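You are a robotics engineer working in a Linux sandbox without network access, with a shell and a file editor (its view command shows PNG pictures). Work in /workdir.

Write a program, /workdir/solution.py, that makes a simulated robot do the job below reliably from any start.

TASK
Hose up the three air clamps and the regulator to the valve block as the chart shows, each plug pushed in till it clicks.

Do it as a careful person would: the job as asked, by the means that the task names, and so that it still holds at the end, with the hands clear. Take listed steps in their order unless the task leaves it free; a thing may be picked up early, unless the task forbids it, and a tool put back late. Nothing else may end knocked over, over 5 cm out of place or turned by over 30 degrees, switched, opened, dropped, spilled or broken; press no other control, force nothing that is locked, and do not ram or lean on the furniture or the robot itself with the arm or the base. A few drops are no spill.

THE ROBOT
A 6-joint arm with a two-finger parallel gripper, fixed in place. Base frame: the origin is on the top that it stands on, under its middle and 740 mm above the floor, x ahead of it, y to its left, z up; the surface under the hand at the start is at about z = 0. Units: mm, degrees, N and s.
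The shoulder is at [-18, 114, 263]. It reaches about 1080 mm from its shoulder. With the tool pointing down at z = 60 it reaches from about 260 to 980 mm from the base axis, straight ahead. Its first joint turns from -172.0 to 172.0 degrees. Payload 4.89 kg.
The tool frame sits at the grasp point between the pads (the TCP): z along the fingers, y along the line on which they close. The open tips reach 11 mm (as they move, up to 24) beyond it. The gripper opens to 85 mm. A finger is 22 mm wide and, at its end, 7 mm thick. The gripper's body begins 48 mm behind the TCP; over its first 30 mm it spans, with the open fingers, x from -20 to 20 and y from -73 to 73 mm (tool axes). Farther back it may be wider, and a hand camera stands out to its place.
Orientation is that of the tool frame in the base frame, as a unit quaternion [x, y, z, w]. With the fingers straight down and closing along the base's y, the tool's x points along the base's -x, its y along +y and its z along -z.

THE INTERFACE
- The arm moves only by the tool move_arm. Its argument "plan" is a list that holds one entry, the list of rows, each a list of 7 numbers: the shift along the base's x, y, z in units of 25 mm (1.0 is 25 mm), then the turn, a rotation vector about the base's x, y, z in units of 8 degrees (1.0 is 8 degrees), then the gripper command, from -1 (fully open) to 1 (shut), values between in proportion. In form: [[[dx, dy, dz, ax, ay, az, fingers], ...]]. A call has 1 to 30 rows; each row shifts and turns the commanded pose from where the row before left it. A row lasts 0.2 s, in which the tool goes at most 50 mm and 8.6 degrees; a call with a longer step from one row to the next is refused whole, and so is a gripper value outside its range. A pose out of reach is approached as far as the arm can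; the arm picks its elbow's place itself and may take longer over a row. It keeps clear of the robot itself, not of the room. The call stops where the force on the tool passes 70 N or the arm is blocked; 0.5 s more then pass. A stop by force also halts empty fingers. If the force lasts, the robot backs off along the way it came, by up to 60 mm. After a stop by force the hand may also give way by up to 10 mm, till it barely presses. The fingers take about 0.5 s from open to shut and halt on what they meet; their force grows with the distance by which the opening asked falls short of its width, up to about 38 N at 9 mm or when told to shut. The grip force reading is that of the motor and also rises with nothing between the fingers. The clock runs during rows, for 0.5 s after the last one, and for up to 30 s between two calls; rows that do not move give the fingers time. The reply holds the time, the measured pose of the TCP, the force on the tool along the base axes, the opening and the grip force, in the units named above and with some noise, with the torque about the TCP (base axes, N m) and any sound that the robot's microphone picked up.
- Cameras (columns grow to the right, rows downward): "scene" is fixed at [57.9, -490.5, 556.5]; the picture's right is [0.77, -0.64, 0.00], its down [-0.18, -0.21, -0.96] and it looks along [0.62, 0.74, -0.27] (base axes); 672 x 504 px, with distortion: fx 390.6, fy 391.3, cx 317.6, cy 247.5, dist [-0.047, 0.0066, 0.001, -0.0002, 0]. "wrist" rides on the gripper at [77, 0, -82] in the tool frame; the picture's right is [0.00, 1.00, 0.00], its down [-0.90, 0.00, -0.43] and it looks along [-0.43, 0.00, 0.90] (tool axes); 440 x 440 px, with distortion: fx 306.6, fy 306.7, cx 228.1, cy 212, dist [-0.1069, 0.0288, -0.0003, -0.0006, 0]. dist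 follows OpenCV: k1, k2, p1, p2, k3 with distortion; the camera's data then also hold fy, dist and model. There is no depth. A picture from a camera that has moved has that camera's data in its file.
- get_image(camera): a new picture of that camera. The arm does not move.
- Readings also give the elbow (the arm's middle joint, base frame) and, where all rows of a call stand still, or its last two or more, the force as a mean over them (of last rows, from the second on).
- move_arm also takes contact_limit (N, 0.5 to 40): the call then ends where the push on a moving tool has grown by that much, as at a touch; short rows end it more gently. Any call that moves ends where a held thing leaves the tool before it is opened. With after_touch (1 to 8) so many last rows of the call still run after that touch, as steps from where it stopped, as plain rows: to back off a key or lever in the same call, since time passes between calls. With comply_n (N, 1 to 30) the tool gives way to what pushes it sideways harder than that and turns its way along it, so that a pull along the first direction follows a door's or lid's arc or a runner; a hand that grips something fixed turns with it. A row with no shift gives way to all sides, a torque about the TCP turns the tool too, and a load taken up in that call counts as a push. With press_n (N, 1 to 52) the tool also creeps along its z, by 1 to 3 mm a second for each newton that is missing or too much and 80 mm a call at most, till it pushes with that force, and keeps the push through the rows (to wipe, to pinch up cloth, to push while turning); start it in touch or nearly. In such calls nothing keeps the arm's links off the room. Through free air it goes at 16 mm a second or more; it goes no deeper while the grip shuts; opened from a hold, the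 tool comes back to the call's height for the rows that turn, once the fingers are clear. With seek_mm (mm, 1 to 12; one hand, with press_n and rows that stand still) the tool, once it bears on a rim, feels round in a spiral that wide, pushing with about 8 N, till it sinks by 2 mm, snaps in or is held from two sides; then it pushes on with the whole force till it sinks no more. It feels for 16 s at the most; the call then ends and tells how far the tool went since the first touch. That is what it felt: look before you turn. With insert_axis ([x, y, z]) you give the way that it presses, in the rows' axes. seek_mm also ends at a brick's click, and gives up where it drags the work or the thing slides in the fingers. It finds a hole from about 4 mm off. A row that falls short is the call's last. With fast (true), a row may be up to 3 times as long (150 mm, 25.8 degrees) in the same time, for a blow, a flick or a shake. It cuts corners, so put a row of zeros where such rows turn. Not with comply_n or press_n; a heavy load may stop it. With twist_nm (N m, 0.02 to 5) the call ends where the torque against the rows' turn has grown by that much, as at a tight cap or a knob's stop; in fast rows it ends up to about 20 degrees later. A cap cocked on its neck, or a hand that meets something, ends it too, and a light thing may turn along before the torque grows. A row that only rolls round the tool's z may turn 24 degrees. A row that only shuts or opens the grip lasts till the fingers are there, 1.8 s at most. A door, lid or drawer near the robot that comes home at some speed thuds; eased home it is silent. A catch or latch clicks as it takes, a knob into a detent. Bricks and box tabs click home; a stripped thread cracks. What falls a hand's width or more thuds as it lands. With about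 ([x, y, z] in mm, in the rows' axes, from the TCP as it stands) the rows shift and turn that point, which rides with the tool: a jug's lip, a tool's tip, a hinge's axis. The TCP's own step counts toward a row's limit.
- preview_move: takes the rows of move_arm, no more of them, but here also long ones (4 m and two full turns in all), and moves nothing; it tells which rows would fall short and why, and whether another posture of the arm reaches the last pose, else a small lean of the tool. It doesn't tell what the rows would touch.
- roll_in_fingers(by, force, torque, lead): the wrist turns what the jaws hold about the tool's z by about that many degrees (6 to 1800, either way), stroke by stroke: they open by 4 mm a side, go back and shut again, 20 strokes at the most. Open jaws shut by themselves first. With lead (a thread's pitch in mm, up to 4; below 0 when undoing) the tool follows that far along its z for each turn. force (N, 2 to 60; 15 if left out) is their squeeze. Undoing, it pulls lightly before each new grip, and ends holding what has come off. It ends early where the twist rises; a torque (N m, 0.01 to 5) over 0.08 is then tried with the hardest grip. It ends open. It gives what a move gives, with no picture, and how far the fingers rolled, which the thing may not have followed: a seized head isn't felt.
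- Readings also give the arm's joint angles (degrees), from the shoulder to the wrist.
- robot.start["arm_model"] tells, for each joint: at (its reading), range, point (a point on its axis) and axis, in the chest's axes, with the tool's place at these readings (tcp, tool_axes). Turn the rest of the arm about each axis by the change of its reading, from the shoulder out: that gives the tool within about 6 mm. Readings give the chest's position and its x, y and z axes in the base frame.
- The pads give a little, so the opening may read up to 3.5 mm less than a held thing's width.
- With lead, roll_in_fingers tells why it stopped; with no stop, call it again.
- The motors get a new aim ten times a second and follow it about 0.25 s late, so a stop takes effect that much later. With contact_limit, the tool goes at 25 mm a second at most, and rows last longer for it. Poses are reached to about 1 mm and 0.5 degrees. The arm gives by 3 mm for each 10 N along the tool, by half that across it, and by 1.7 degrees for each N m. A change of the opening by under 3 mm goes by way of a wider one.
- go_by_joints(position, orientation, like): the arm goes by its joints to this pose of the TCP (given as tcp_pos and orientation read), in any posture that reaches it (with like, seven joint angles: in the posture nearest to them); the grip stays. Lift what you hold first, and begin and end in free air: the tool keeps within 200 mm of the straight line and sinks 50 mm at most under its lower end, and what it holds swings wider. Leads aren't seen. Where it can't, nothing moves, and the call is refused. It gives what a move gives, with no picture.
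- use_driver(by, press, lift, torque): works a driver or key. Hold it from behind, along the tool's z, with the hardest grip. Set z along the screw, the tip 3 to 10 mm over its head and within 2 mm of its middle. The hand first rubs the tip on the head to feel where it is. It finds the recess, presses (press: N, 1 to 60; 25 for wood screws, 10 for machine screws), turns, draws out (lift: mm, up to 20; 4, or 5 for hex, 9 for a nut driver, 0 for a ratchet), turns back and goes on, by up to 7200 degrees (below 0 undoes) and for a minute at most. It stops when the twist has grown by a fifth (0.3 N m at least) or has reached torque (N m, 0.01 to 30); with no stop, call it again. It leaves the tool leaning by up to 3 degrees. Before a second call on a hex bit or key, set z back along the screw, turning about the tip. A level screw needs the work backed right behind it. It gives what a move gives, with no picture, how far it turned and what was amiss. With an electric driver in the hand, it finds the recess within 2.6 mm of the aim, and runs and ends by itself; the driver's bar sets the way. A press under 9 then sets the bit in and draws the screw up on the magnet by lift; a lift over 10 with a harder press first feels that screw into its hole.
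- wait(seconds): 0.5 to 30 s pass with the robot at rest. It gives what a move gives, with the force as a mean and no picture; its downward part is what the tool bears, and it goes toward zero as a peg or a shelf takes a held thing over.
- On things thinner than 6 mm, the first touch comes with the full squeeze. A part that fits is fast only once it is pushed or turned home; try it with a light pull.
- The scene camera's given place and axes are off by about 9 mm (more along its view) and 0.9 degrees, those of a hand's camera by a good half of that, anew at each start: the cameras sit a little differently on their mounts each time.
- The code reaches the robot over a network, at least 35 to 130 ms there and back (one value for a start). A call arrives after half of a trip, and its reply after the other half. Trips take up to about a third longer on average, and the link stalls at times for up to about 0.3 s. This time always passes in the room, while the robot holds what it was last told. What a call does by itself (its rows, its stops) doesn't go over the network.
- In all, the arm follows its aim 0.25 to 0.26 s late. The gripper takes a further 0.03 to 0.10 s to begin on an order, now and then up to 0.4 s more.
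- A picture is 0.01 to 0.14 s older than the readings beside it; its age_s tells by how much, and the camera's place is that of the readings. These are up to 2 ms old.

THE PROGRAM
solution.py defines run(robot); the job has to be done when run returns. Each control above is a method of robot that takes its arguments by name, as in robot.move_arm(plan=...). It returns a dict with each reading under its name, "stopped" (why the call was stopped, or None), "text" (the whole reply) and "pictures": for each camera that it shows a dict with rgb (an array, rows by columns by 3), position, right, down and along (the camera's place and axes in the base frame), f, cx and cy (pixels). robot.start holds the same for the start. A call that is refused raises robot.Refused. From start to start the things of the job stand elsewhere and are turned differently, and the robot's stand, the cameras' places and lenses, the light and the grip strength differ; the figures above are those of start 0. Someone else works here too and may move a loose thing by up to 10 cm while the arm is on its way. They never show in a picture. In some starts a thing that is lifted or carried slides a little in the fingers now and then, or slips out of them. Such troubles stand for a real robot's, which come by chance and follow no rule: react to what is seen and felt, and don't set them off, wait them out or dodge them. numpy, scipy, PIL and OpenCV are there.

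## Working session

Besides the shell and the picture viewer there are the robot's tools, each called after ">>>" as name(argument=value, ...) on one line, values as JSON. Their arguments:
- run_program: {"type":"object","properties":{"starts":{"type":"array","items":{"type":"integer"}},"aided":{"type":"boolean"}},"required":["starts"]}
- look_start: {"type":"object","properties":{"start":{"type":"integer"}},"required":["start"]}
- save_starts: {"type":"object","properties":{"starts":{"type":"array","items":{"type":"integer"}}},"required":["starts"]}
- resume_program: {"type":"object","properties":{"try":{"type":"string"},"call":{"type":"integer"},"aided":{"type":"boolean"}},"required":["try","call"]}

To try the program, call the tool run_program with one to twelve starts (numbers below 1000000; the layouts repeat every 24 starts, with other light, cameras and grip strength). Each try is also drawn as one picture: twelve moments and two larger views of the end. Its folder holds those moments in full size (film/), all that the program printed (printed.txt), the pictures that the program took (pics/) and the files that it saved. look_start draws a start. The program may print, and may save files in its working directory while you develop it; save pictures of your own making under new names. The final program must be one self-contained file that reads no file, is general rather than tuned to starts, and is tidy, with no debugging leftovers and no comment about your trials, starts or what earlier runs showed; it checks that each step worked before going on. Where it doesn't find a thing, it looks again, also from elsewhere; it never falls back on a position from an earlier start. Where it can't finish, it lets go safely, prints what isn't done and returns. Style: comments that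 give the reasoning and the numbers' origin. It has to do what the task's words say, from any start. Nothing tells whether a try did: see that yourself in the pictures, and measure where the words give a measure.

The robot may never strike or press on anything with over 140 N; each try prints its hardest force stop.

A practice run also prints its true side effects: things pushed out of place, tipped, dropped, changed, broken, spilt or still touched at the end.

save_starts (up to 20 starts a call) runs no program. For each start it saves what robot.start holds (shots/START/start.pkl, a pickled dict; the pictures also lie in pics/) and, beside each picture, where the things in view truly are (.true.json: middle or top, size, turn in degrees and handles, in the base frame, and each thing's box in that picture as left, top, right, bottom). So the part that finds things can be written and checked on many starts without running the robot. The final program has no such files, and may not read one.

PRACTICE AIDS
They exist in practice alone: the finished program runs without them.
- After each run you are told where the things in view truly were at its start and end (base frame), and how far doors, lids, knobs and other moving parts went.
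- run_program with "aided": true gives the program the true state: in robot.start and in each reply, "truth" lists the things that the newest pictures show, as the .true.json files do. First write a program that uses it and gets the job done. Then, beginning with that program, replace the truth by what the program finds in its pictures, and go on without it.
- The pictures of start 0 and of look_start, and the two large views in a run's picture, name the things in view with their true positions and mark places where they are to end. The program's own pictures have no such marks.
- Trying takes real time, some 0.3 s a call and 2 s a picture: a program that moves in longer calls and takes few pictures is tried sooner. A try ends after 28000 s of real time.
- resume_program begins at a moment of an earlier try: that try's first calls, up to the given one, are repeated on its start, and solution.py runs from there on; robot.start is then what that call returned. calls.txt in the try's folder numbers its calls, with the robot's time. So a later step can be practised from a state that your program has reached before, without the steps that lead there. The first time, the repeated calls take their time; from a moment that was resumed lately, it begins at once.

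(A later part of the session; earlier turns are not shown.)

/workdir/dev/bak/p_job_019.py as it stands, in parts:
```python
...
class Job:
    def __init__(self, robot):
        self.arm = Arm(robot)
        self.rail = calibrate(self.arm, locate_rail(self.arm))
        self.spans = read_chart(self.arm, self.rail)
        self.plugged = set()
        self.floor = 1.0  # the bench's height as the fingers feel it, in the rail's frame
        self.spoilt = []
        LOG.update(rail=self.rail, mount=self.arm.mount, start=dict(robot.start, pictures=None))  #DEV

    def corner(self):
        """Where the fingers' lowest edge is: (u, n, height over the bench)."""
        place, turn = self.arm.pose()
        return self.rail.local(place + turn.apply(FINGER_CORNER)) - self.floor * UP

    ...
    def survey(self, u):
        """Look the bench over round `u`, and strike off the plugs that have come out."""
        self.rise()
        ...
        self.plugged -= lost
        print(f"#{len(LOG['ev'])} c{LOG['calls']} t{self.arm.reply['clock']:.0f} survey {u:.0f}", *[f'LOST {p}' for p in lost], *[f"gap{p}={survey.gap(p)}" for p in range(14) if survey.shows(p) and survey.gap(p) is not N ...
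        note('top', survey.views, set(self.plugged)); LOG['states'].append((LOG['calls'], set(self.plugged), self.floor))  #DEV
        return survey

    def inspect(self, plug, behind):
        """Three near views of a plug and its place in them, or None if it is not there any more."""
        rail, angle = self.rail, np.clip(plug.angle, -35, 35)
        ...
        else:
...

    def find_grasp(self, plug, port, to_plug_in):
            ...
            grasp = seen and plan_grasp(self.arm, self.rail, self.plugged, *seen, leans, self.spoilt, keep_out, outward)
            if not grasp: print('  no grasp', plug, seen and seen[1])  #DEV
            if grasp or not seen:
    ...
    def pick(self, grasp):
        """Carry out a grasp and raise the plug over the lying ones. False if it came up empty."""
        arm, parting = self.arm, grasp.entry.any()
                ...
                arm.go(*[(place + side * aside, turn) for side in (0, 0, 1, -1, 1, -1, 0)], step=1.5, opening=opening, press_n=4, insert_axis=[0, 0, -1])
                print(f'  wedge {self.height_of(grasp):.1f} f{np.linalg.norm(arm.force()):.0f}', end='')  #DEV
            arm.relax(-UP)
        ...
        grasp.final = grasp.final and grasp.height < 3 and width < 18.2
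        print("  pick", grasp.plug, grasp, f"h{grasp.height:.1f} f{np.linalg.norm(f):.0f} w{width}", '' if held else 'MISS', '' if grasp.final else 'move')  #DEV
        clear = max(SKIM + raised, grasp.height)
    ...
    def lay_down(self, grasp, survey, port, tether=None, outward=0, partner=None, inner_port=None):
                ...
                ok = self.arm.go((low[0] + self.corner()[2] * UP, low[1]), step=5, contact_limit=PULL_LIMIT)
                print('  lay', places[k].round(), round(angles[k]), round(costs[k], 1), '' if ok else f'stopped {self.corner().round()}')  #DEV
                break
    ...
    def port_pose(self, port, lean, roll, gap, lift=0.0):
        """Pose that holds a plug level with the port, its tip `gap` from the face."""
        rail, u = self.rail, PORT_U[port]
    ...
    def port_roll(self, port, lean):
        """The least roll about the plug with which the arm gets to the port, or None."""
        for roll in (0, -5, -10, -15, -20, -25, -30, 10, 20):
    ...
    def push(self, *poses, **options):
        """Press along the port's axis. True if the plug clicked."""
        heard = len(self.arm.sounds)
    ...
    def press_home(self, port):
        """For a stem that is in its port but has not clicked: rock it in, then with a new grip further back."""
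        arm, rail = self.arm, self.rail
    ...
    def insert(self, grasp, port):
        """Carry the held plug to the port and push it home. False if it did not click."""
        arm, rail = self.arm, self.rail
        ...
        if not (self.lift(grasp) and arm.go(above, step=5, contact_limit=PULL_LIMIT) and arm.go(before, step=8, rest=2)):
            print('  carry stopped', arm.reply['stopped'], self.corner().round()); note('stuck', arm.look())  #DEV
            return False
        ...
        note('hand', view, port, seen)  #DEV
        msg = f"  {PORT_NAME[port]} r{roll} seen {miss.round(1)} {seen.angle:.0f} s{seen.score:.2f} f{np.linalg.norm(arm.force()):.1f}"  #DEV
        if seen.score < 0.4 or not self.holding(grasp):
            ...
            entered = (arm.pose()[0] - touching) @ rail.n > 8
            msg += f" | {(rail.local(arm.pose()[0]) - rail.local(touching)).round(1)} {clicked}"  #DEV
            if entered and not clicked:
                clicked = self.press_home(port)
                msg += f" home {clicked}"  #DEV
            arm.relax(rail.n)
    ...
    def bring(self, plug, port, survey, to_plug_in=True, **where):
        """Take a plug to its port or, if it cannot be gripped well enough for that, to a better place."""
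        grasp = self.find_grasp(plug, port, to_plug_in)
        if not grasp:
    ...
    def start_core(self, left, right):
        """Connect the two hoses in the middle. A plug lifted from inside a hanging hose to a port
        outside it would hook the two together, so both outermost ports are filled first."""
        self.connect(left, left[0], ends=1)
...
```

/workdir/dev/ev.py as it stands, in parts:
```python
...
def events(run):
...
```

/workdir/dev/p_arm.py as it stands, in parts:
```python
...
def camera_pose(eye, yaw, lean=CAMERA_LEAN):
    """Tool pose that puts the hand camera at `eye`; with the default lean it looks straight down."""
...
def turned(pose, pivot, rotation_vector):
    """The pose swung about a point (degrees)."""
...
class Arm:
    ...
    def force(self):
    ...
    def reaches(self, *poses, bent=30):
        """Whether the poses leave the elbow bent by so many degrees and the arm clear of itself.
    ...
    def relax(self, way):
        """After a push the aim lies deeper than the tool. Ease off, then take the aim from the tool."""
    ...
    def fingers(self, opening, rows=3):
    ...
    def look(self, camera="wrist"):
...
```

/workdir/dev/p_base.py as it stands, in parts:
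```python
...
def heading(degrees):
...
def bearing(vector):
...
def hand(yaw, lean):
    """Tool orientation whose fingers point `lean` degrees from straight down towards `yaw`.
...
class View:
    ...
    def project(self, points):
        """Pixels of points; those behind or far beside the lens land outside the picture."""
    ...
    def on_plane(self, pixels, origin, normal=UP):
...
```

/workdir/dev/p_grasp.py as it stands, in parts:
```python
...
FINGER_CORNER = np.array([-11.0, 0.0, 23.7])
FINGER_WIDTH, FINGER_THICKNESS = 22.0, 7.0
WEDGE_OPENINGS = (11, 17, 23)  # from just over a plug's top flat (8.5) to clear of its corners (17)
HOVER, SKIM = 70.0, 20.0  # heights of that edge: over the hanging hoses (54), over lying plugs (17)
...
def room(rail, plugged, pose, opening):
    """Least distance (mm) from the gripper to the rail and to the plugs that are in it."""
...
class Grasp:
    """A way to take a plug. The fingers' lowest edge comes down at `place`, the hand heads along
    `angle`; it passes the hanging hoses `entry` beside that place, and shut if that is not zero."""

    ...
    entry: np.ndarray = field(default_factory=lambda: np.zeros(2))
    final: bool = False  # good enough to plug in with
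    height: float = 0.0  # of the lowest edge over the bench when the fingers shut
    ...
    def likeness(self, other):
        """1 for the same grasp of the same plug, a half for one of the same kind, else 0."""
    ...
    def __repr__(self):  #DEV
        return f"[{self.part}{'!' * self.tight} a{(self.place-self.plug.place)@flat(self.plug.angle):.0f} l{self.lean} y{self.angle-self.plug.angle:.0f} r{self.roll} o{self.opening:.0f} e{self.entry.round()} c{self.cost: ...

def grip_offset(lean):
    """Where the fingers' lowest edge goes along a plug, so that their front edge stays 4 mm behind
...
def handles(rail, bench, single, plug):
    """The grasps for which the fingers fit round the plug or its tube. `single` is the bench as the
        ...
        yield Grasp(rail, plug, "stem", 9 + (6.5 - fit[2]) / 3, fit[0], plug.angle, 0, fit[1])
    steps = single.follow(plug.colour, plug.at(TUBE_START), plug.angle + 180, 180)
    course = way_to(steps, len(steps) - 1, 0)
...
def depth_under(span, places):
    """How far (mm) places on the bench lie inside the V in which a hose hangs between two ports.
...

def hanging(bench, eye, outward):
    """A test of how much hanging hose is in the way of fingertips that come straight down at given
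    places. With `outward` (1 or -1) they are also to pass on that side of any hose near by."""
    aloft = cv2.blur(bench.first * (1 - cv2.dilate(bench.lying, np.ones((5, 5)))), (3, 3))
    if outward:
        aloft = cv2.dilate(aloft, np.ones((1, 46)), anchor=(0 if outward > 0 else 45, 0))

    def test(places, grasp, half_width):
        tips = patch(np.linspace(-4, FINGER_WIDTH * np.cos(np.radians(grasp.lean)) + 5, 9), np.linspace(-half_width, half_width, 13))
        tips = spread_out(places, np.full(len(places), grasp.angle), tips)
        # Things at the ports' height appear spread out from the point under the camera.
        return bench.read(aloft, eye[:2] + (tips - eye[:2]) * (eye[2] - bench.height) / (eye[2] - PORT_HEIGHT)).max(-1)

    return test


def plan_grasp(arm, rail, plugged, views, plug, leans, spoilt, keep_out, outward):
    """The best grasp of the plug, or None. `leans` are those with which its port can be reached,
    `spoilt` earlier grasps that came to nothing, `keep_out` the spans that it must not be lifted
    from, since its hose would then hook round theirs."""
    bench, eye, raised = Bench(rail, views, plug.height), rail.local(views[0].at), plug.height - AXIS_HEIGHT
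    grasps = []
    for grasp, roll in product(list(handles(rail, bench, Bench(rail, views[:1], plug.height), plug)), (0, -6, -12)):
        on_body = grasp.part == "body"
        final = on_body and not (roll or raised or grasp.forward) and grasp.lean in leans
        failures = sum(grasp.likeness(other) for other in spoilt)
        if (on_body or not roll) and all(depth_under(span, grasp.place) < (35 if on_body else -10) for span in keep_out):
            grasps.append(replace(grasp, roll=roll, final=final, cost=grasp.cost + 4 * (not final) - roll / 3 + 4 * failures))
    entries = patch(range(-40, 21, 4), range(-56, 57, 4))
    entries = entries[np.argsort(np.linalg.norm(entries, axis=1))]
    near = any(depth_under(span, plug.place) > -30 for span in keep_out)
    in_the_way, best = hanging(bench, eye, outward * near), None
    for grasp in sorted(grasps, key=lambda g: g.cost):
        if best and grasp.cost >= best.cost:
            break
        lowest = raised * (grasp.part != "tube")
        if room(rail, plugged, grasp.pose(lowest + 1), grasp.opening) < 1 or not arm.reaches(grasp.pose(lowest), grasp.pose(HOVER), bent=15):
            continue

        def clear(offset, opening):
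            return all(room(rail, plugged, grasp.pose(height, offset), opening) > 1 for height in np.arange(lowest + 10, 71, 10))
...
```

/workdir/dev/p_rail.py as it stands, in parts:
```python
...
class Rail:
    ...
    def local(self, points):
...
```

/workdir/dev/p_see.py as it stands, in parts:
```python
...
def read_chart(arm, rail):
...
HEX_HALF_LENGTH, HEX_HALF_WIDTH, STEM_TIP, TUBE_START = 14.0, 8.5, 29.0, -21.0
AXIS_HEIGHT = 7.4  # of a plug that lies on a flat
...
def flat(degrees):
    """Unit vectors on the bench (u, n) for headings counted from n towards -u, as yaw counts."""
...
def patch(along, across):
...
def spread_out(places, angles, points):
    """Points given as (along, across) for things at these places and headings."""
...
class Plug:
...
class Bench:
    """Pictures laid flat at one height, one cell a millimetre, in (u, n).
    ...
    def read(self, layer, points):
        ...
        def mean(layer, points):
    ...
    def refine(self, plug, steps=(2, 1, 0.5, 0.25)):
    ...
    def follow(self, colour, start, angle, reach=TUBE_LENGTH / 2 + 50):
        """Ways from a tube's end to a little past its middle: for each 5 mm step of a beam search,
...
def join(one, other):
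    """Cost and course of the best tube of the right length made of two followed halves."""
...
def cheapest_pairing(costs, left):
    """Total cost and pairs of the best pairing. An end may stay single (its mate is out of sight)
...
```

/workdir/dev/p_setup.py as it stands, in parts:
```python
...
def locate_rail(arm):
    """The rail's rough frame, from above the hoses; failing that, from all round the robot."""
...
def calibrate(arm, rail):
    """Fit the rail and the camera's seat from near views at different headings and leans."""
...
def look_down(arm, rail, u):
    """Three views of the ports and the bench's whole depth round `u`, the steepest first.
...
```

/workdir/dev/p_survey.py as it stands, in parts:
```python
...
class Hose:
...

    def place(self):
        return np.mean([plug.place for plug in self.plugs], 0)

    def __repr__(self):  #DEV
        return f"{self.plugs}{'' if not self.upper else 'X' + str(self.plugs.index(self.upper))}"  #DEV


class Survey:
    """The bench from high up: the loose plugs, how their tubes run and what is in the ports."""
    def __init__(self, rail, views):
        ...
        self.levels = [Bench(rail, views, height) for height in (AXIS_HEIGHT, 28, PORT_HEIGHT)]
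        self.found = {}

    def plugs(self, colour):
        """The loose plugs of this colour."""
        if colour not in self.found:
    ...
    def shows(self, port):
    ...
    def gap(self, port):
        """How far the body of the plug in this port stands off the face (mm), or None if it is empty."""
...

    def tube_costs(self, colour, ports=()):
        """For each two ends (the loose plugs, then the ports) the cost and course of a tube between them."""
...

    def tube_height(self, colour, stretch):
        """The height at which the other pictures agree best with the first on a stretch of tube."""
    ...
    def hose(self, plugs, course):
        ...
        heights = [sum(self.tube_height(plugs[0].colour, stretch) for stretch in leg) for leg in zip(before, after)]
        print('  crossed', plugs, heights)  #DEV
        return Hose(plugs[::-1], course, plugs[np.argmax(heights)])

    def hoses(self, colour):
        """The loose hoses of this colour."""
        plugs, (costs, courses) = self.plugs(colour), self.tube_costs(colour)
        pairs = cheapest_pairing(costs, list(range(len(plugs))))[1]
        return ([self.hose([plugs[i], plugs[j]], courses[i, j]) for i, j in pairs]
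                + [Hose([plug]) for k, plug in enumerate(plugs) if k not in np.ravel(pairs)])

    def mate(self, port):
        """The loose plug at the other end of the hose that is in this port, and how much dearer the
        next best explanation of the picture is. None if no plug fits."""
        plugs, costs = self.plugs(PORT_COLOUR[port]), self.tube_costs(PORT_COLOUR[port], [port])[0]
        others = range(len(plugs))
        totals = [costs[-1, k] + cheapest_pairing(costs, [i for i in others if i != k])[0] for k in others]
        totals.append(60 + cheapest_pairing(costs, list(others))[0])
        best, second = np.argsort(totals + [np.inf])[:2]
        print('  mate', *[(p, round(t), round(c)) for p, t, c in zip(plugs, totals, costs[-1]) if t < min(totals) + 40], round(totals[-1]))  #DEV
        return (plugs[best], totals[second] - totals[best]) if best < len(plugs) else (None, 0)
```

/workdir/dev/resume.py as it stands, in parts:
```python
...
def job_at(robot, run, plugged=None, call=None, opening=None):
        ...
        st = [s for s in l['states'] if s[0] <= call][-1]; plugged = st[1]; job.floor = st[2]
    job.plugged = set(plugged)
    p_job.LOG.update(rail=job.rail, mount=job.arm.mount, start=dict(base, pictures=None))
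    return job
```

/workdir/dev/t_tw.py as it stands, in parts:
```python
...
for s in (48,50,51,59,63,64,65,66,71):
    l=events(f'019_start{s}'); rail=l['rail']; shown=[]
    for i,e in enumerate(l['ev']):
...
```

```bash
cd /workdir/dev && python3 - <<'E'
s=open('p_survey.py').read()
s=s.replace('''    def place(self):
        return np.mean([plug.place for plug in self.plugs], 0)
''','''    def place(self):
        return np.mean([plug.place for plug in self.plugs], 0)

    def bend(self):
        return self.course[len(self.course) // 2]
''')
s=s.replace('''        self.found = {}

''','''        self.found = {}
        self.tethers = []  # the ports that hold a hose whose other end is still loose

''',1)
a=s.index("    def tube_costs("); b=s.index("    def tube_height(")
s=s[:a]+'''    def tube_costs(self, colour):
        """For each two ends (the loose plugs, then the tethers) the cost and course of a tube between them."""
        plugs, view, rail = self.plugs(colour), self.views[0], self.rail
        ends = [(*plug.at(TUBE_START), plug.height, plug.angle + 180) for plug in plugs]
        ends += [(PORT_U[port], -37, PORT_HEIGHT, 180) for port in self.tethers if PORT_COLOUR[port] == colour]
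        starts = [rail.local(view.on_plane(view.project(rail.at(*end[:3])), rail.at(0, 0, AXIS_HEIGHT)))[0, :2] for end in ends]
        ways = [self.single.follow(colour, start, end[3]) for start, end in zip(starts, ends)]
        costs, courses = np.zeros((len(ends), len(ends))), {}
        for i, j in combinations(range(len(ends)), 2):
            # A loose hose springs back to its U, so its ends are seldom far apart.
            cost, courses[i, j] = join(ways[i], ways[j])
            costs[i, j] = costs[j, i] = cost + np.linalg.norm(starts[i] - starts[j]) / (40 if j >= len(plugs) else 25)
        return costs, courses

'''+s[b:]
a=s.index("    def hoses(self, colour):")
s=s[:a]+'''    def hoses(self, colour):
        """The hoses of this colour that are loose at both ends."""
        plugs, (costs, courses) = self.plugs(colour), self.tube_costs(colour)
        pairs = cheapest_pairing(costs, list(range(len(costs))))[1]
        return ([self.hose([plugs[i], plugs[j]], courses[i, j]) for i, j in pairs if j < len(plugs)]
                + [Hose([plug]) for k, plug in enumerate(plugs) if k not in np.ravel(pairs)])

    def mate(self, port):
        """The loose plug at the other end of the hose that is in this port, and how much dearer the
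        next best explanation of the picture is. None if no plug fits."""
        colour = PORT_COLOUR[port]
        plugs, costs = self.plugs(colour), self.tube_costs(colour)[0]
        own = len(plugs) + [tether for tether in self.tethers if PORT_COLOUR[tether] == colour].index(port)
        others = [k for k in range(len(costs)) if k != own]
        totals = [costs[own, k] + cheapest_pairing(costs, [i for i in others if i != k])[0] for k in range(len(plugs))]
        totals.append(60 + cheapest_pairing(costs, others)[0])
        best, second = np.argsort(totals + [np.inf])[:2]
        print('  mate', *[(p, round(t), round(c)) for p, t, c in zip(plugs, totals, costs[own]) if t < min(totals) + 40], round(totals[-1]))  #DEV
        return (plugs[best], (totals + [np.inf])[second] - totals[best]) if best < len(plugs) else (None, 0)
'''
s=s.replace("        print('  crossed', plugs, heights)  #DEV\n","        print('  crossed', plugs, *heights)  #DEV\n")
open('p_survey.py','w').write(s)

s=open('p_grasp.py').read()
s=s.replace('''    `angle`; it passes the hanging hoses `entry` beside that place, and shut if that is not zero."""''','''    `angle`. It passes the hanging hoses `entry` beside that place, shut if that is not zero, and
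    takes the plug up past them `way_out` beside it."""''')
s=s.replace('''    final: bool = False  # good''','''    way_out: np.ndarray = field(default_factory=lambda: np.zeros(2))
    final: bool = False  # good''')
s=s.replace("e{self.entry.round()} c{self.cost:.1f}]","e{self.entry.round()}{'' if np.allclose(self.entry, self.way_out) else ' x' + str(self.way_out.round())} c{self.cost:.1f}]")
s=s.replace("plug.angle + 180, 180)","plug.angle + 180, 200)")
a=s.index("def hanging(")
s=s[:a]+'''def hanging(bench, eye, outward):
    """A test of how much hanging hose lies over an outline at given places and heading.
    With `outward` (1 or -1) the outline is also to be on that side of any hose near by."""
    aloft = cv2.blur(bench.first * (1 - cv2.dilate(bench.lying, np.ones((5, 5)))), (3, 3))
    if outward:
        aloft = cv2.dilate(aloft, np.ones((1, 46)), anchor=(0 if outward > 0 else 45, 0))

    def test(places, angle, outline):
        points = spread_out(places, np.full(len(places), angle), outline)
        # Things at the ports' height appear spread out from the point under the camera.
        return bench.read(aloft, eye[:2] + (points - eye[:2]) * (eye[2] - bench.height) / (eye[2] - PORT_HEIGHT)).max(-1) > 0.4

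    return test


def fingertips(grasp, opening):
    half = opening / 2 + FINGER_THICKNESS + 1.5
    return patch(np.linspace(-4, FINGER_WIDTH * np.cos(np.radians(grasp.lean)) + 5, 9), np.linspace(-half, half, 13))


def find_way_out(grasp, in_the_way):
    """The nearest offset at which the held plug rises clear of the hanging hoses and to which the
    fingers get without pushing one along. A hose that it lifted would be dragged to the port."""
    steps = patch(range(-60, 21, 4), range(-60, 61, 4))
    steps = steps[np.argsort(np.linalg.norm(steps, axis=1))]
    steps = steps[~in_the_way(grasp.plug.place + grasp.entry + steps, grasp.plug.angle, patch(range(-9, 34, 3), range(-9, 10, 3)))]
    for share in (1, 0.75, 0.5, 0.25):
        if len(steps):
            steps = steps[~in_the_way(grasp.place + grasp.entry + share * steps, grasp.angle, fingertips(grasp, 0))]
    return grasp.entry + (steps[0] if len(steps) else 0)


def plan_grasp(arm, rail, plugged, views, plug, leans, spoilt, keep_out, outward):
    """The best grasp of the plug, or None. `leans` are those with which its port can be reached,
    `spoilt` earlier grasps that came to nothing, `keep_out` the spans that it must not be lifted
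    from, since its hose would then hook round theirs."""
    bench, eye, raised = Bench(rail, views, plug.height), rail.local(views[0].at), plug.height - AXIS_HEIGHT
    grasps = []
    for grasp, roll in product(list(handles(rail, bench, Bench(rail, views[:1], plug.height), plug)), (0, -6, -12)):
        on_body = grasp.part == "body"
        final = on_body and not (roll or raised or grasp.forward) and grasp.lean in leans
        failures = sum(grasp.likeness(other) for other in spoilt)
        depth = max([depth_under(span, grasp.place) for span in keep_out], default=-np.inf)
        if (on_body or not roll) and depth < (35 if on_body else 0):
            cost = grasp.cost + 4 * (not final) - roll / 3 + 4 * failures + max(depth, 0) / 4
            grasps.append(replace(grasp, roll=roll, final=final, cost=cost))
    entries = patch(range(-40, 21, 4), range(-56, 57, 4))
    entries = entries[np.argsort(np.linalg.norm(entries, axis=1))]
    near = any(depth_under(span, plug.place) > -30 for span in keep_out)
    in_the_way, best = hanging(bench, eye, outward * near), None
    for grasp in sorted(grasps, key=lambda g: g.cost):
        if best and grasp.cost >= best.cost:
            break
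        lowest = raised * (grasp.part != "tube")
        if room(rail, plugged, grasp.pose(lowest + 1), grasp.opening) < 1 or not arm.reaches(grasp.pose(lowest), grasp.pose(HOVER), bent=15):
            continue

        def clear(offset, opening):
            return all(room(rail, plugged, grasp.pose(height, offset), opening) > 1 for height in np.arange(lowest + 10, 71, 10))

        open_above = grasp.part == "tube" or raised > 20 or not in_the_way(grasp.place[None], grasp.angle, fingertips(grasp, grasp.opening))[0]
        if open_above and clear(0, grasp.opening):
            best = grasp
        elif grasp.part != "tube":
            offsets = spread_out(np.zeros(2), grasp.angle, entries[1:])
            for offset in offsets[~in_the_way(grasp.place + offsets, grasp.angle, fingertips(grasp, 0))][:60]:
                if clear(offset, 0) and room(rail, plugged, grasp.pose(lowest + SKIM), grasp.opening) > 0:
                    grasp.entry, grasp.cost = offset, grasp.cost + 1 + np.linalg.norm(offset) / 20
                    best = grasp if best is None or grasp.cost < best.cost else best
                    break
    if best and best.part == "body":
        best.way_out = find_way_out(best, in_the_way)
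    return best
'''
open('p_grasp.py','w').write(s)
E
cat > p_job.py <<'E'
from p_survey import *  #DEV
import pickle  #DEV
LOG = {'ev': [], 'states': [], 'calls': 0}  #DEV
def note(*a):  #DEV
    LOG['ev'].append(a)  #DEV
def save():  #DEV
    for e in LOG['ev']:  #DEV
        for v in (e[1] if isinstance(e[1], list) else [e[1]]): v.__dict__.pop('tints', None)  #DEV
    pickle.dump(LOG, open('log.pkl', 'wb'))  #DEV

CARRY = 68.0  # the fingers' lowest edge on the way to a port: the held plug clears those at 59
PULL_LIMIT = 7.0  # N; a plug comes out of its port at about 9
PROUD = 4.5  # mm; a plug that has clicked reads up to 2 off the face


@dataclass
class Errand:
    """A loose plug and the port that it is for."""

    plug: Plug
    span: tuple
    port: int
    hose: Hose = None  # None if the other end is in already
    plug_in: bool = True  # else it is only to be laid in a better place

    def other(self):
        return sum(self.span) - self.port


class Job:
    def __init__(self, robot):
        self.arm = Arm(robot)
        self.plugged = set()
        self.clicked = set()
        self.floor = 1.0  # the bench's height as the fingers feel it, in the rail's frame
        self.spoilt = []
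        self.rail, self.spans, self.core, self.centre = None, [], [], 0.0

    def set_up(self):
        self.rail = calibrate(self.arm, locate_rail(self.arm))
        self.spans = read_chart(self.arm, self.rail)
        self.core = sorted(sorted(self.spans, key=lambda span: sum(a < span[1] and span[0] < b for a, b in self.spans))[-2:])
        self.centre = PORT_U[np.ravel(self.core)].mean()
        LOG.update(rail=self.rail, mount=self.arm.mount, start=dict(self.arm.robot.start, pictures=None))  #DEV

    def done(self):
        return [span for span in self.spans if set(span) <= self.plugged]

    def inner(self, span):
        return min(span, key=lambda port: abs(PORT_U[port] - self.centre))

    def overhead(self, span):
        """The spans that hang over the bench, or will before this one's turn comes."""
        return set(self.done() + self.core * (span not in self.core)) - {span}

    # Moving among the hoses

    def corner(self):
        """Where the fingers' lowest edge is: (u, n, height over the bench)."""
        place, turn = self.arm.pose()
        return self.rail.local(place + turn.apply(FINGER_CORNER)) - self.floor * UP

    def withdraw(self):
        """Take the empty fingers out from among the hoses along their own length, which scoops none up."""
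        back, across = self.arm.aim[1].apply([[0, 0, -1], [0, 1, 0]])
        way = back / back[2] if back @ self.rail.n < 0 else UP
        for aside, limit in [(0, PULL_LIMIT), (10, PULL_LIMIT), (-20, PULL_LIMIT), (10, 20)]:
            if aside:
                print('  withdraw stopped', self.corner().round(), self.arm.force().round())  #DEV
                self.arm.shift(aside * across - 5 * self.rail.n, step=5, contact_limit=limit)
            if self.corner()[2] > CARRY - 3 or self.arm.shift((CARRY - self.corner()[2]) * way, step=5, contact_limit=limit):
                return

    def rise(self, height=130):
        """Up to where the hand can turn freely, and back from the ports."""
        self.withdraw()
        _, n, z = self.corner()
        if z < height:
            self.arm.shift((height - z) * UP - np.clip(n + 45, 0, 15) * self.rail.n, step=20)

    # Looking

    def survey(self, u):
        """Look the bench over round `u`, and put right what is known of the ports in view."""
        self.rise()
        survey = Survey(self.rail, look_down(self.arm, self.rail, u))
        gaps = {port: survey.gap(port) for port in range(len(PORTS)) if survey.shows(port)}
        before = set(self.plugged)  #DEV
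        self.plugged = (self.plugged - set(gaps)) | {port for port, gap in gaps.items() if gap is not None}
        self.clicked -= {port for port, gap in gaps.items() if gap is None or gap > PROUD}
        survey.tethers = [port for span in self.spans for port in span if set(span) & self.plugged == {port}]
        survey.gaps = gaps
        print(f"#{len(LOG['ev'])} c{LOG['calls']} t{self.arm.reply['clock']:.0f} survey {u:.0f}", *[f'LOST {p}' for p in before - self.plugged], *[f"gap{p}={gaps.get(p)}" for p in self.plugged - self.clicked])  #DEV
        note('top', survey.views, set(self.plugged)); LOG['states'].append((LOG['calls'], set(self.plugged), self.floor))  #DEV
        return survey

    def inspect(self, plug, behind):
        """Three near views of a plug and its place in them, or None if it is not there any more."""
        rail, angle = self.rail, np.clip(plug.angle, -35, 35)
        ahead, right = heading(rail.yaw + angle), heading(rail.yaw + angle - 90)
        for lean, roll in product((45, 35, 25, 10, 0), (0, -10, -20, 10, 20)):
            # With the camera 200 mm over the plug, the open fingers stay above the hanging hoses.
            eye = rail.at(*plug.at(-behind), 215)
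            poses = [turned(camera_pose(eye + shift, rail.yaw + angle, lean), eye * [1, 1, 0], roll * ahead)
                     for shift in (0, -40 * right - 22 * ahead, 40 * right - 22 * ahead)]
            if self.arm.reaches(*poses, bent=15) and all(room(rail, (), pose, 85) > 5 for pose in poses):
                break
        else:
            return None
        views = []
        for pose in poses[::-1]:
            self.arm.go(pose, opening=85, rest=2)
            views.insert(0, self.arm.look())
        best, sharpest = None, 0
        for height in AXIS_HEIGHT + np.array([0, 7, 14, 21, 28, 36, 44]):
            bench = Bench(rail, views, height)
            for found in bench.plugs(plug.colour, plug.place):
                sharpness = bench.sharpness(found) + found.score / 2 - np.linalg.norm(found.place - plug.place) / 100
                if sharpness > sharpest + 0.03:
                    best, sharpest = found, sharpness
            if sharpest > 1.28:
                break
        note('hover', views, plug, best, set(self.plugged))  #DEV
        return best and (views, best)

    def find_grasp(self, errand):
        """Look closely at the plug and plan how to take it. If that is dear, its tube is looked at too."""
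        keep_out = [(a, b) for a, b in self.done() if not a < errand.port < b or not errand.plug_in and errand.span not in self.core]
        outward = np.sign(PORT_U[list(errand.span)].mean() - self.centre)
        leans = [lean for lean in (45, 35, 25) if errand.plug_in and self.port_roll(errand.port, lean) is not None]
        buried = any(depth_under(span, errand.plug.place) > 35 for span in keep_out)
        grasps = []
        for behind in (70, 130) if buried else (5, 90):
            seen = self.inspect(errand.plug, behind)
            grasp = seen and plan_grasp(self.arm, self.rail, self.plugged, *seen, leans, self.spoilt, keep_out, outward)
            if not grasp: print('  no grasp', errand.plug, seen and seen[1])  #DEV
            grasps += [grasp] if grasp else []
            if not seen or grasp and grasp.cost < 14:
                break
        return min(grasps, key=lambda grasp: grasp.cost, default=None)

    # Taking and laying down

    def height_of(self, grasp):
        return (self.arm.pose()[0] - grasp.pose(self.floor)[0])[2]

    def holding(self, grasp):
        return self.arm.reply["opening"] > (13 if grasp.part == "body" else 3.5)

    def pick(self, grasp):
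        """Carry out a grasp and raise the plug over the lying ones. False if it came up empty."""
        arm, parting = self.arm, grasp.entry.any()
        raised = (grasp.plug.height - AXIS_HEIGHT) * (grasp.part != "tube")
        openings = WEDGE_OPENINGS if grasp.tight else (grasp.opening,)

        def pose(height, offset=0.0):
            return grasp.pose(self.floor + height, offset)

        arm.go(pose(HOVER + 10, grasp.entry), opening=0 if parting else openings[0], rest=3)
        down = arm.go(pose(SKIM + raised, grasp.entry), step=5, contact_limit=12)
        if down and parting:
            down = arm.go(pose(SKIM + raised), step=5, contact_limit=PULL_LIMIT)
            arm.fingers(openings[0] * down)
        if down and grasp.tight:
            # The fingers ride down the plug's flanks under a light push and shove the neighbour off as they open.
            arm.go(pose(raised + 5), step=1.5, contact_limit=2.5)
            for opening in openings[1:]:
                aside = 1.5 * heading(self.rail.yaw + grasp.angle + 90)
                place, turn = arm.aim
                arm.go(*[(place + side * aside, turn) for side in (0, 0, 1, -1, 1, -1, 0)], step=1.5, opening=opening, press_n=4, insert_axis=[0, 0, -1])
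                print(f'  wedge {self.height_of(grasp):.1f} f{np.linalg.norm(arm.force()):.0f}', end='')  #DEV
            arm.relax(-UP)
            arm.shift(0.8 * UP * (self.height_of(grasp) < 1), rest=1)
        elif down and raised:
            arm.go(pose(raised - 2), step=2, contact_limit=6)
        elif down and arm.go(pose(6), step=3, contact_limit=12):
            arm.go(pose(-4), step=1, contact_limit=4)
            if abs(self.height_of(grasp)) < 2 and not grasp.roll:
                self.floor += self.height_of(grasp) / 2
                arm.shift(0.8 * UP, rest=1)
            else:
                # Hoses that lean on the fingers can feel like the bench.
                arm.go(pose(0.8), step=1.5, contact_limit=8)
        grasp.height = self.height_of(grasp)
        f = arm.force()  #DEV
        low = down and grasp.height < raised + 11
        if low:
            arm.fingers(0, 4)
        width = arm.reply["opening"]
        # The body is 17 mm across its corners and 15 across its flats; stem and tube are 8.
        held = low and (13.5 < width < 20 if grasp.part == "body" else 3.5 < width < 13)
        grasp.final = grasp.final and grasp.height < 3 and width < 18.2
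        print("  pick", grasp.plug, grasp, f"h{grasp.height:.1f} f{np.linalg.norm(f):.0f} w{width}", '' if held else 'MISS', '' if grasp.final else 'move')  #DEV
        clear = max(SKIM + raised, grasp.height)
        if held:
            arm.go(pose(clear), step=5, contact_limit=PULL_LIMIT)
            return self.holding(grasp)
        note('miss', arm.look())  #DEV
        self.spoilt.append(grasp)
        if low:
            arm.fingers(max(grasp.opening, width + 5))
        if down and parting:
            arm.go(pose(clear), pose(clear, grasp.entry), step=5, contact_limit=PULL_LIMIT)
        return False

    def lift(self, grasp):
        """Take the held plug up past the hanging hoses, and out from under the plugged ones."""
        way_out = grasp.way_out
        if any(abs(PORT_U[port] - grasp.plug.at(20)[0]) < 35 for port in self.plugged):
            way_out = way_out - [0, max(0, grasp.plug.at(STEM_TIP)[1] + way_out[1] + 42)]
        return self.arm.go(*(grasp.pose(self.floor + height, way_out) for height in (SKIM + 4, CARRY)), step=5, contact_limit=PULL_LIMIT)

    def resting_places(self, errand, grasp, survey):
        """Places, headings and costs for a plug that is to lie in the open, and to go to its port
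        from there without twisting its hose or hooking it round another."""
        plug, hose, side = grasp.plug, errand.hose, np.sign(errand.port - errand.other())
        places = plug.place + patch(range(-240, 241, 8), range(-120, 121, 8))
        places = places[(places[:, 1] < -45) & (places[:, 1] > -200) & (places[:, 0] > -260)]
        costs = np.linalg.norm(places - plug.place, axis=1) / 100 + np.maximum(places[:, 0] - 420, 0) / 15
        if hose is None:
            # The plugged leg runs straight back for 235 mm; the free one swings round its end.
            leg = places - (PORT_U[errand.other()], -235)
            angles = np.degrees(np.arctan2(-leg[:, 0], leg[:, 1]))
            costs += abs(np.linalg.norm(leg, axis=1) - 215) / 8 + abs(leg[:, 0] - 165 * side) / 25
        else:
            bend = plug.at(-215) if hose.course is None else hose.bend()
            leg = places - bend
            angles = 0.6 * np.degrees(np.arctan2(-leg[:, 0], leg[:, 1]))
            costs += np.maximum(places[:, 1] + 80, 0) / 30 + np.maximum(200 - np.linalg.norm(leg, axis=1), 0) / 30
            for partner in hose.plugs:
                if partner is not errand.plug and (grasp.part != "tube" or hose.upper is errand.plug):
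                    costs += np.maximum(50 - side * leg @ flat(bearing(partner.place - bend) - 180), 0) / 6
            if errand.span not in self.core and errand.port != self.inner(errand.span):
                costs += np.maximum(175 - side * (places[:, 0] - PORT_U[errand.other()]), 0) / 8
        for span in self.overhead(errand.span):
            depths = depth_under(span, places)
            if span in self.done() and span[0] < errand.port < span[1] and depth_under(span, grasp.place) > 35 * (errand.span not in self.core):
                costs += np.maximum(20 - depths, 0) / 5
            else:
                costs += np.maximum(depths + 35, 0) / 5 + np.maximum(depths + 15, 0) / 2
        # The plug has left its own place, so that one does not count as taken.
        around = spread_out(places, angles, patch(range(-25, 36, 5), range(-30, 31, 5)))
        taken = survey.levels[0].read(survey.levels[0].any, around) * (np.linalg.norm(around - errand.plug.place, axis=2) > 17)
        return places, angles, costs + 20 * taken.mean(1)

    def lay_down(self, errand, grasp, survey):
        """Take the held plug to the best place that the hand gets to, and leave it there."""
        arm, plug = self.arm, grasp.plug
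        places, angles, costs = self.resting_places(errand, grasp, survey)
        offset = np.array([[(grasp.place - plug.place) @ flat(plug.angle - side) for side in (0, 90)]])
        for k in np.argsort(costs)[:300]:
            spot, angle = spread_out(places[k], angles[k], offset)[0], grasp.angle + angles[k] - plug.angle
            low, high = (grasp.pose(self.floor + height, place=spot, angle=angle) for height in (1.5, CARRY))
            if room(self.rail, self.plugged, low, 24) > 3 and arm.reaches(low, high, bent=15):
                break
        else:
            return self.let_go(grasp)
        way = [(low[0] + self.corner()[2] * UP, low[1])]
        depth = max([depth_under(span, plug.place) for span in self.done()], default=-np.inf)
        if grasp.part == "tube" and depth > -15:
            # Lengthwise the plug slides out from under the hanging hoses; sideways it would take them along.
            way.insert(0, (arm.aim[0] - min(depth + 50, 90) * heading(self.rail.yaw + grasp.angle), arm.aim[1]))
        ok = \
        arm.go(*way, step=5, contact_limit=PULL_LIMIT)
        print('  lay', places[k].round(), round(angles[k]), round(costs[k], 1), '' if ok else f'stopped {self.corner().round()}')  #DEV
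        self.let_go(grasp)

    def let_go(self, grasp):
        """Set down what is held right where it is."""
        lowest = 1.5 + np.clip(grasp.height - (grasp.plug.height - AXIS_HEIGHT), 0, 10)
        self.arm.shift((lowest - self.corner()[2]) * UP, step=4, contact_limit=8)
        self.arm.fingers(self.arm.reply["opening"] + 9)

    # Plugging in

    def port_pose(self, port, lean, roll, gap, lift=0.0):
        """Pose that holds a plug level with the port, its tip `gap` from the face."""
        rail, u = self.rail, PORT_U[port]
        turn = hand(rail.yaw, lean)
        axis = self.floor + PORT_HEIGHT + lift
        corner = rail.at(u, -gap - STEM_TIP + grip_offset(lean), axis - AXIS_HEIGHT + 0.8)
        return turned((corner - turn.apply(FINGER_CORNER), turn), rail.at(u, 0, axis), roll * rail.n)

    def port_roll(self, port, lean):
        """The least roll about the plug with which the arm gets to the port, or None."""
        for roll in (0, -5, -10, -15, -20, -25, -30, 10, 20):
            poses = [self.port_pose(port, lean, roll, gap, lift) for gap, lift in [(8, 0), (-15, 0), (12, 25)]]
            if self.arm.reaches(*poses[:2]) and self.arm.reaches(poses[2], bent=18) and room(self.rail, self.plugged - {port}, poses[1], 24) > -1:
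                return roll
        return None

    def push(self, *poses, **options):
        """Press along the port's axis. True if the plug clicked."""
        heard = len(self.arm.sounds)
        self.arm.go(*poses, insert_axis=[float(x) for x in self.rail.n], **options)
        return any("snap" in sound for sound in self.arm.sounds[heard:])

    def press_home(self, port):
        """For a stem that is in its port but has not clicked: rock it in, then with a new grip further back."""
        arm, rail = self.arm, self.rail
        for regrip in (0, 6):
            if regrip:
                arm.relax(rail.n)
                arm.fingers(24)
                arm.shift(-regrip * rail.n, step=3, rest=1)
                arm.fingers(0, 4)
            here = arm.aim
            rocking = [turned(here, rail.port(port), 2.5 * way) for way in (UP, rail.u, -UP, -rail.u)]
            if self.push(*rocking, here, step=2, rest=8, press_n=30):
                return True
        return False

    def insert(self, grasp, port):
        """Carry the held plug to the port and push it home. False if it did not click."""
        arm, rail = self.arm, self.rail
        roll = self.port_roll(port, grasp.lean)
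        above, before = (self.port_pose(port, grasp.lean, roll, gap, lift) for gap, lift in [(12, 25), (8, 0)])
        if not (self.lift(grasp) and arm.go(above, step=5, contact_limit=PULL_LIMIT) and arm.go(before, step=5, rest=2, contact_limit=12)):
            print('  carry stopped', str(arm.reply['stopped'])[11:60], self.corner().round()); note('stuck', arm.look())  #DEV
            return False
        view, expected = arm.look(), np.array([PORT_U[port], -8 - STEM_TIP])
        seen = Bench(rail, [view], PORT_HEIGHT).refine(Plug(PORT_COLOUR[port], expected, 0))
        miss = seen.place - expected
        note('hand', view, port, seen)  #DEV
        msg = f"  {PORT_NAME[port]} r{roll} seen {miss.round(1)} {seen.angle:.0f} s{seen.score:.2f} f{np.linalg.norm(arm.force()):.1f}"  #DEV
        if seen.score < 0.4 or not self.holding(grasp):
            print(msg, 'BAD')  #DEV
            return False
        # The pads centre the plug better than the picture shows it; only its place along them is read.
        touching, turn = arm.aim[0] + (8 - miss[1]) * rail.n + (grasp.height - 0.8) * UP, arm.aim[1]
        for seek in ({}, {"seek_mm": 5}, {"seek_mm": 9}):
            arm.go((touching - 4 * rail.n, turn), step=5, rest=1)
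            clicked = self.push(rest=18, press_n=20, **seek) or bool(seek) and self.push(rest=18, press_n=20)
            # Without a click, a stem that still bears on the face shows under 6 mm of give.
            entered = (arm.pose()[0] - touching) @ rail.n > 8
            msg += f" | {(rail.local(arm.pose()[0]) - rail.local(touching)).round(1)} {clicked}"  #DEV
            if entered and not clicked:
                clicked = self.press_home(port)
                msg += f" home {clicked}"  #DEV
            arm.relax(rail.n)
            if clicked or not self.holding(grasp):
                break
            note('stuck', arm.look())  #DEV
            arm.shift(((touching - arm.pose()[0]) @ rail.n - 6) * rail.n, step=3, contact_limit=15)
            if entered:
                break
        print(msg)  #DEV
        if clicked:
            arm.fingers(25)
            self.plugged.add(port)
            self.clicked.add(port)
        return clicked

    def reseat(self, port, gap):
        """Grip a plug that sticks in its port without having clicked, and push it home."""
        arm = self.arm
        for lean in (45, 35, 25):
            roll = self.port_roll(port, lean)
            if roll is not None:
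                above, at = (self.port_pose(port, lean, roll, max(gap, 0) + HEX_HALF_LENGTH - STEM_TIP, lift) for lift in (40, 0))
                arm.go((above[0] + 60 * UP - 20 * self.rail.n, above[1]), above, opening=26, rest=1)
                if arm.go(at, step=3, contact_limit=12):
                    arm.fingers(0, 4)
                    # One that stands flush after this was home already, and its click went unheard.
                    if arm.reply["opening"] > 13 and (self.press_home(port) or gap < PROUD):
                        self.clicked.add(port)
                    arm.relax(self.rail.n)
                    arm.fingers(25)
                print('  reseat', port, gap, port in self.clicked)  #DEV
                return

    # The whole job

    def bring(self, errand, survey):
        """Take a plug to its port or, if it cannot be gripped well enough for that, to a better place.
        False if there is no way to grip it."""
        grasp = self.find_grasp(errand)
        if grasp and self.pick(grasp):
            if grasp.final:
                if self.insert(grasp, errand.port):
                    return True
                self.spoilt.append(grasp)
                if self.holding(grasp) and self.corner()[2] > SKIM + 10:
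                    self.arm.shift((CARRY - self.corner()[2]) * UP - 25 * self.rail.n, step=5, contact_limit=PULL_LIMIT)
            if self.holding(grasp):
                self.lay_down(errand, grasp, survey)
        return bool(grasp)

    def find_hose(self, span, attempt):
        """A survey, and in it the loose hose that is to serve this span (or None). The hoses are
        shared out evenly along the rail; later attempts look and reach further afield."""
        rank = sorted(self.spans, key=lambda each: PORT_U[list(each)].mean()).index(span)
        lane = np.linspace(PORT_U[0], PORT_U[-1], len(self.spans))[rank]
        survey = self.survey(np.clip(lane + (0, -70, 70, 0, -160, 160)[attempt % 6], -260, 480))
        hoses = [(abs(hose.place()[0] - lane) + 60 * (2 - len(hose.plugs)), hose) for hose in survey.hoses(PORT_COLOUR[span[0]])]
        off_lane, hose = min(hoses, key=lambda each: each[0], default=(np.inf, None))
        print('  hose', hose, len(hoses))  #DEV
        return survey, hose if off_lane < 150 + 30 * attempt else None

    def preparation(self, hose, span, port):
        """The errand that has to come before this hose's first end goes to the port, or None."""
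        other = sum(span) - port
        plug, mate = hose.plugs[::np.sign(other - port)]
        # A free end less than 140 mm aside would be drawn in under the plugs that are already in.
        crowded = span not in self.core and (np.sign(other - port) * (mate.place[0] - PORT_U[port]) < 140
                                             or any(depth_under(each, mate.place) > -10 for each in self.overhead(span)))
        # A hose with crossed legs drags its free end along, unless the upper one is lifted across first.
        if hose.upper is plug and crowded:
            return Errand(plug, span, port, hose, False)
        if hose.upper is mate or crowded:
            return Errand(mate, span, other, hose, False)
        return None

    def clear_the_middle(self, span):
        """Uncross this span's hose and move it aside while nothing hangs over it yet."""
        inner, outer = self.inner(span), sum(span) - self.inner(span)
        for attempt in range(5):
            survey, hose = self.find_hose(span, attempt)
            if hose and len(hose.plugs) == 2:
                plug = hose.plugs[span.index(inner)]
                errand = self.preparation(hose, span, inner)
                if not errand and (hose.upper or any(depth_under(each, plug.place) > 0 for each in self.core)):
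                    errand = Errand(plug, span, inner, hose, False)
                if not errand or not self.bring(errand, survey):
                    return
            elif attempt:
                return

    def first_end(self, span, port):
        """Get one end of a loose hose into this port."""
        other = sum(span) - port
        for attempt in range(12):
            if set(span) & self.plugged:
                break
            survey, hose = self.find_hose(span, attempt)
            if not hose or set(span) & self.plugged:
                continue
            if len(hose.plugs) == 1:
                # Moving the plug that is in sight draws the hidden one out.
                if attempt > 1:
                    self.bring(Errand(hose.plugs[0], span, other, hose, False), survey)
                continue
            errands = [Errand(hose.plugs[span.index(each)], span, each, hose, each == port) for each in (port, other)]
            before = self.preparation(hose, span, port) if attempt < 8 else None
            if before:
                errands = [before, replace(errands[before.port == port], plug_in=False)]
            any(self.bring(errand, survey) for errand in errands)
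        save()  #DEV

    def second_end(self, span):
        """Get the free end of a hose into its port."""
        for attempt in range(9):
            if len(set(span) & self.plugged) != 1:
                break
            tether, port = span if span[0] in self.plugged else span[::-1]
            survey = self.survey(PORT_U[tether] + np.sign(port - tether) * (110, 50, 170)[attempt % 3])
            if tether in survey.tethers:
                plug, margin = survey.mate(tether)
                if plug and margin > max(12 - 3 * attempt, 3):
                    self.bring(Errand(plug, span, port), survey)
        save()  #DEV

    def connect_core(self):
        """Connect the two hoses in the middle. A plug lifted from inside a hanging hose to a port
        outside it would hook the two together, so both outermost ports are filled first."""
        left, right = self.core
        self.first_end(left, left[0])
        if not set(right) & self.plugged:
            survey = self.survey(PORT_U[left[0]] + 110)
            mate = left[0] in survey.tethers and survey.mate(left[0])[0]
            if mate and mate.place[0] > PORT_U[right[0]] + 68:
                # The two free ends would meet; there is room to bring the right hose's left plug over.
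                self.first_end(right, right[0])
                self.second_end(right)
            else:
                self.first_end(right, right[1])
        self.second_end(left)
        self.second_end(right)

    def connect_beside(self, spans):
        """Connect one or two hoses beside those that are in. The inner ends go first, which leaves
        the free ones out in the open; of these, the one goes first that buries the other less."""
        for span in spans:
            self.first_end(span, self.inner(span))
        if len(spans) == 2 and all(set(span) & self.plugged == {self.inner(span)} for span in spans):
            survey = self.survey(PORT_U[np.ravel(spans)].mean())
            near, far = (self.inner(span) in survey.tethers and survey.mate(self.inner(span))[0] for span in spans)
            if near and (not far or depth_under(spans[1], near.place) > -depth_under(spans[0], far.place)):
                spans = spans[::-1]
        for span in spans:
            self.second_end(span)

    def check(self):
        """Look at every port, and push home what is in one without having clicked."""
        for u in (360, 150, -80):
            gaps = self.survey(u).gaps
            for port in (self.plugged - self.clicked) & set(gaps):
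                self.reseat(port, gaps[port])
                self.rise()

    def run(self):
        offsets = {span: PORT_U[list(span)].mean() - self.centre for span in self.spans if span not in self.core}
        sides = [sorted((span for span in offsets if side * offsets[span] > 0), key=lambda span: abs(offsets[span])) for side in (1, -1)]
        if not self.plugged:  #DEV
          for spans in sides:  #DEV
            self.clear_the_middle(spans[0])  #DEV
        for _ in range(2):
            self.connect_core()
            for spans in sides:
                self.connect_beside(spans[:2])
                self.connect_beside(spans[2:])
            self.check()
            if len(self.clicked) == len(PORTS):
                return
            break  #DEV


def run(robot, job=None):
    if not job:  #DEV
        job = Job(robot); job.set_up()  #DEV
    try:
        job.run()
    except GiveUp as reason:
        print('GAVE UP', reason)
    print('RESULT', len(job.clicked), job.arm.reply['clock'], [s for s in job.arm.sounds if s != 'snap'])
E
python3 - <<'E'
s=open('/workdir/dev/resume.py').read()
s=s.replace("    job.plugged = set(plugged)\n","    job.plugged = set(plugged); job.clicked = set(plugged); job.core = [(4,10),(5,11)]; job.centre = PORT_U[[4,10,5,11]].mean()\n")
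open('/workdir/dev/resume.py','w').write(s)
E
echo p_job > current.txt; python3 -c "import p_job" && python3 -m pyflakes p_job.py 2>/dev/null | grep -v "may be undefined" | head
```

```text
(no output)
```

```bash
cd /workdir/dev && python3 - <<'E'
s=open('p_job.py').read()
s=s.replace('''        back, across = self.arm.aim[1].apply([[0, 0, -1], [0, 1, 0]])
        way = back / back[2] if back @ self.rail.n < 0 else UP
''','''        back, across = self.arm.aim[1].apply([[0, 0, -1], [0, 1, 0]])
        way = back / max(back[2], 0.5) if back @ self.rail.n < 0 else UP
''')
open('p_job.py','w').write(s)
E
cat > t_smoke.py <<'E'
from ev import *
import types, resume, time
for s,i,span,port in [(48,0,(2,7),7),(48,13,(8,12),8),(65,16,(8,12),8),(48,33,(2,7),7),(59,0,(1,6),6),(64,0,(2,7),7)]:
    l=events(f'019_start{s}'); robot=types.SimpleNamespace(start=dict(l['start']))
    job=resume.job_at(robot,f'019_start{s}',plugged=l['ev'][i][2])
    job.arm.reply=dict(job.arm.reply); t=time.time()
    sv=Survey(job.rail,l['ev'][i][1]); rank=sorted(job.spans,key=lambda e:PORT_U[list(e)].mean()).index(span); lane=np.linspace(-187,421,7)[rank]
    hose=min(sv.hoses(PORT_COLOUR[port]),key=lambda h:abs(h.place()[0]-lane)); e=job.preparation(hose,span,port)
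    print(s,i,hose,e and (e.plug,e.port))
    if e:
        g=Grasp(job.rail,e.plug,'body',0,e.plug.at(-6),e.plug.angle,45,30)
        p,a,c=job.resting_places(e,g,sv); k=c.argmin(); print('   ->',p[k].round(),a[k].round(),c[k].round(1),round(time.time()-t,1))
for s,i,ko,out in [(48,16,[],1),(65,17,[(4,10),(5,11)],1),(65,19,[(4,10),(5,11)],1),(48,34,[(4,10),(5,11)],-1),(48,22,[(4,10),(5,11)],1)]:
    l=events(f'019_start{s}'); robot=types.SimpleNamespace(start=dict(l['start'])); e=l['ev'][i]
    job=resume.job_at(robot,f'019_start{s}',plugged=e[4])
    print(s,i,e[3],plan_grasp(job.arm,job.rail,job.plugged,e[1],e[3],[45,35,25],[],ko,out))
E
python3 t_smoke.py
```

```text
  crossed [y(37,-173,74|0.97), y(53,-149,51|0.98)] 37.0 26.0
48 0 [y(53,-149,51|0.98), y(37,-173,74|0.97)]X1 (y(37,-173,74|0.97), 7)
   -> [ 13. -69.] 30.0 1.7 4.7
48 13 [b(280,-131,6|0.90), b(309,-126,11|0.97)] (b(309,-126,11|0.97), 12)
   -> [ 357. -126.] -5.0 0.6 3.1
  crossed [b(264,-112,-4|0.83), b(288,-113,-20|0.87)] 12.0 49.0
65 16 [b(288,-113,-20|0.87), b(264,-112,-4|0.83)]X0 (b(288,-113,-20|0.87), 8)
   -> [  88. -177.] 25.0 2.3 2.4
  crossed [y(121,-152,50|0.84), y(135,-139,32|0.83)] 20.0 32.0
48 33 [y(135,-139,32|0.83), y(121,-152,50|0.84)]X0 (y(135,-139,32|0.83), 2)
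   -> [ -33. -139.] 36.0 1.8 3.0
  crossed [b(-178,-117,31|0.97), b(-150,-109,0|0.98)] 10.0 22.0
59 0 [b(-150,-109,0|0.98), b(-178,-117,31|0.97)]X0 (b(-150,-109,0|0.98), 1)
   -> [-230. -117.] 19.0 0.8 4.4
  crossed [y(172,-159,63|0.98), y(201,-123,34|0.98)] 19.0 29.0
  crossed [y(-18,-100,24|0.99), y(12,-96,-6|0.98)] 14.0 26.0
64 0 [y(12,-96,-6|0.98), y(-18,-100,24|0.99)]X0 (y(12,-96,-6|0.98), 2)
   -> [ -68. -112.] 14.0 0.9 3.9
48 16 b(275,-120,17|0.90) [body! a-6 l45 y0 r0 o23 e[-8. -2.] x[-12. -22.] c7.0]
65 17 b(286,-114,-22|0.98) [body! a-6 l45 y0 r0 o23 e[ 2. -5.] x[10. -9.] c9.1]
65 19 b(252,-109,27|0.91) [body! a-10 l25 y0 r0 o23 e[  2. -30.] x[ 10. -46.] c13.5]
48 34 y(120,-152,50|0.89) [stem a16 l0 y0 r0 o21 e[-10. -12.] x[0. 0.] c14.8]
48 22 b(340,-87,-50|1.00) [body a-6 l45 y0 r0 o30 e[0. 0.] c0.0]
```

```bash
cd /workdir/dev && python3 - <<'E'
s=open('p_job.py').read()
s=s.replace('''                costs += np.maximum(depths + 35, 0) / 5 + np.maximum(depths + 15, 0) / 2
''','''                costs += np.maximum(depths + 35, 0) / 5 + np.maximum(depths + 15, 0) / 2
        if errand.span not in self.core:
            costs += 100 * ((places[:, 0] - self.centre) * (PORT_U[list(errand.span)].mean() - self.centre) < 0)
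''')
open('p_job.py','w').write(s)
E
python3 -c "import p_job"
```

```text
(no output)
```

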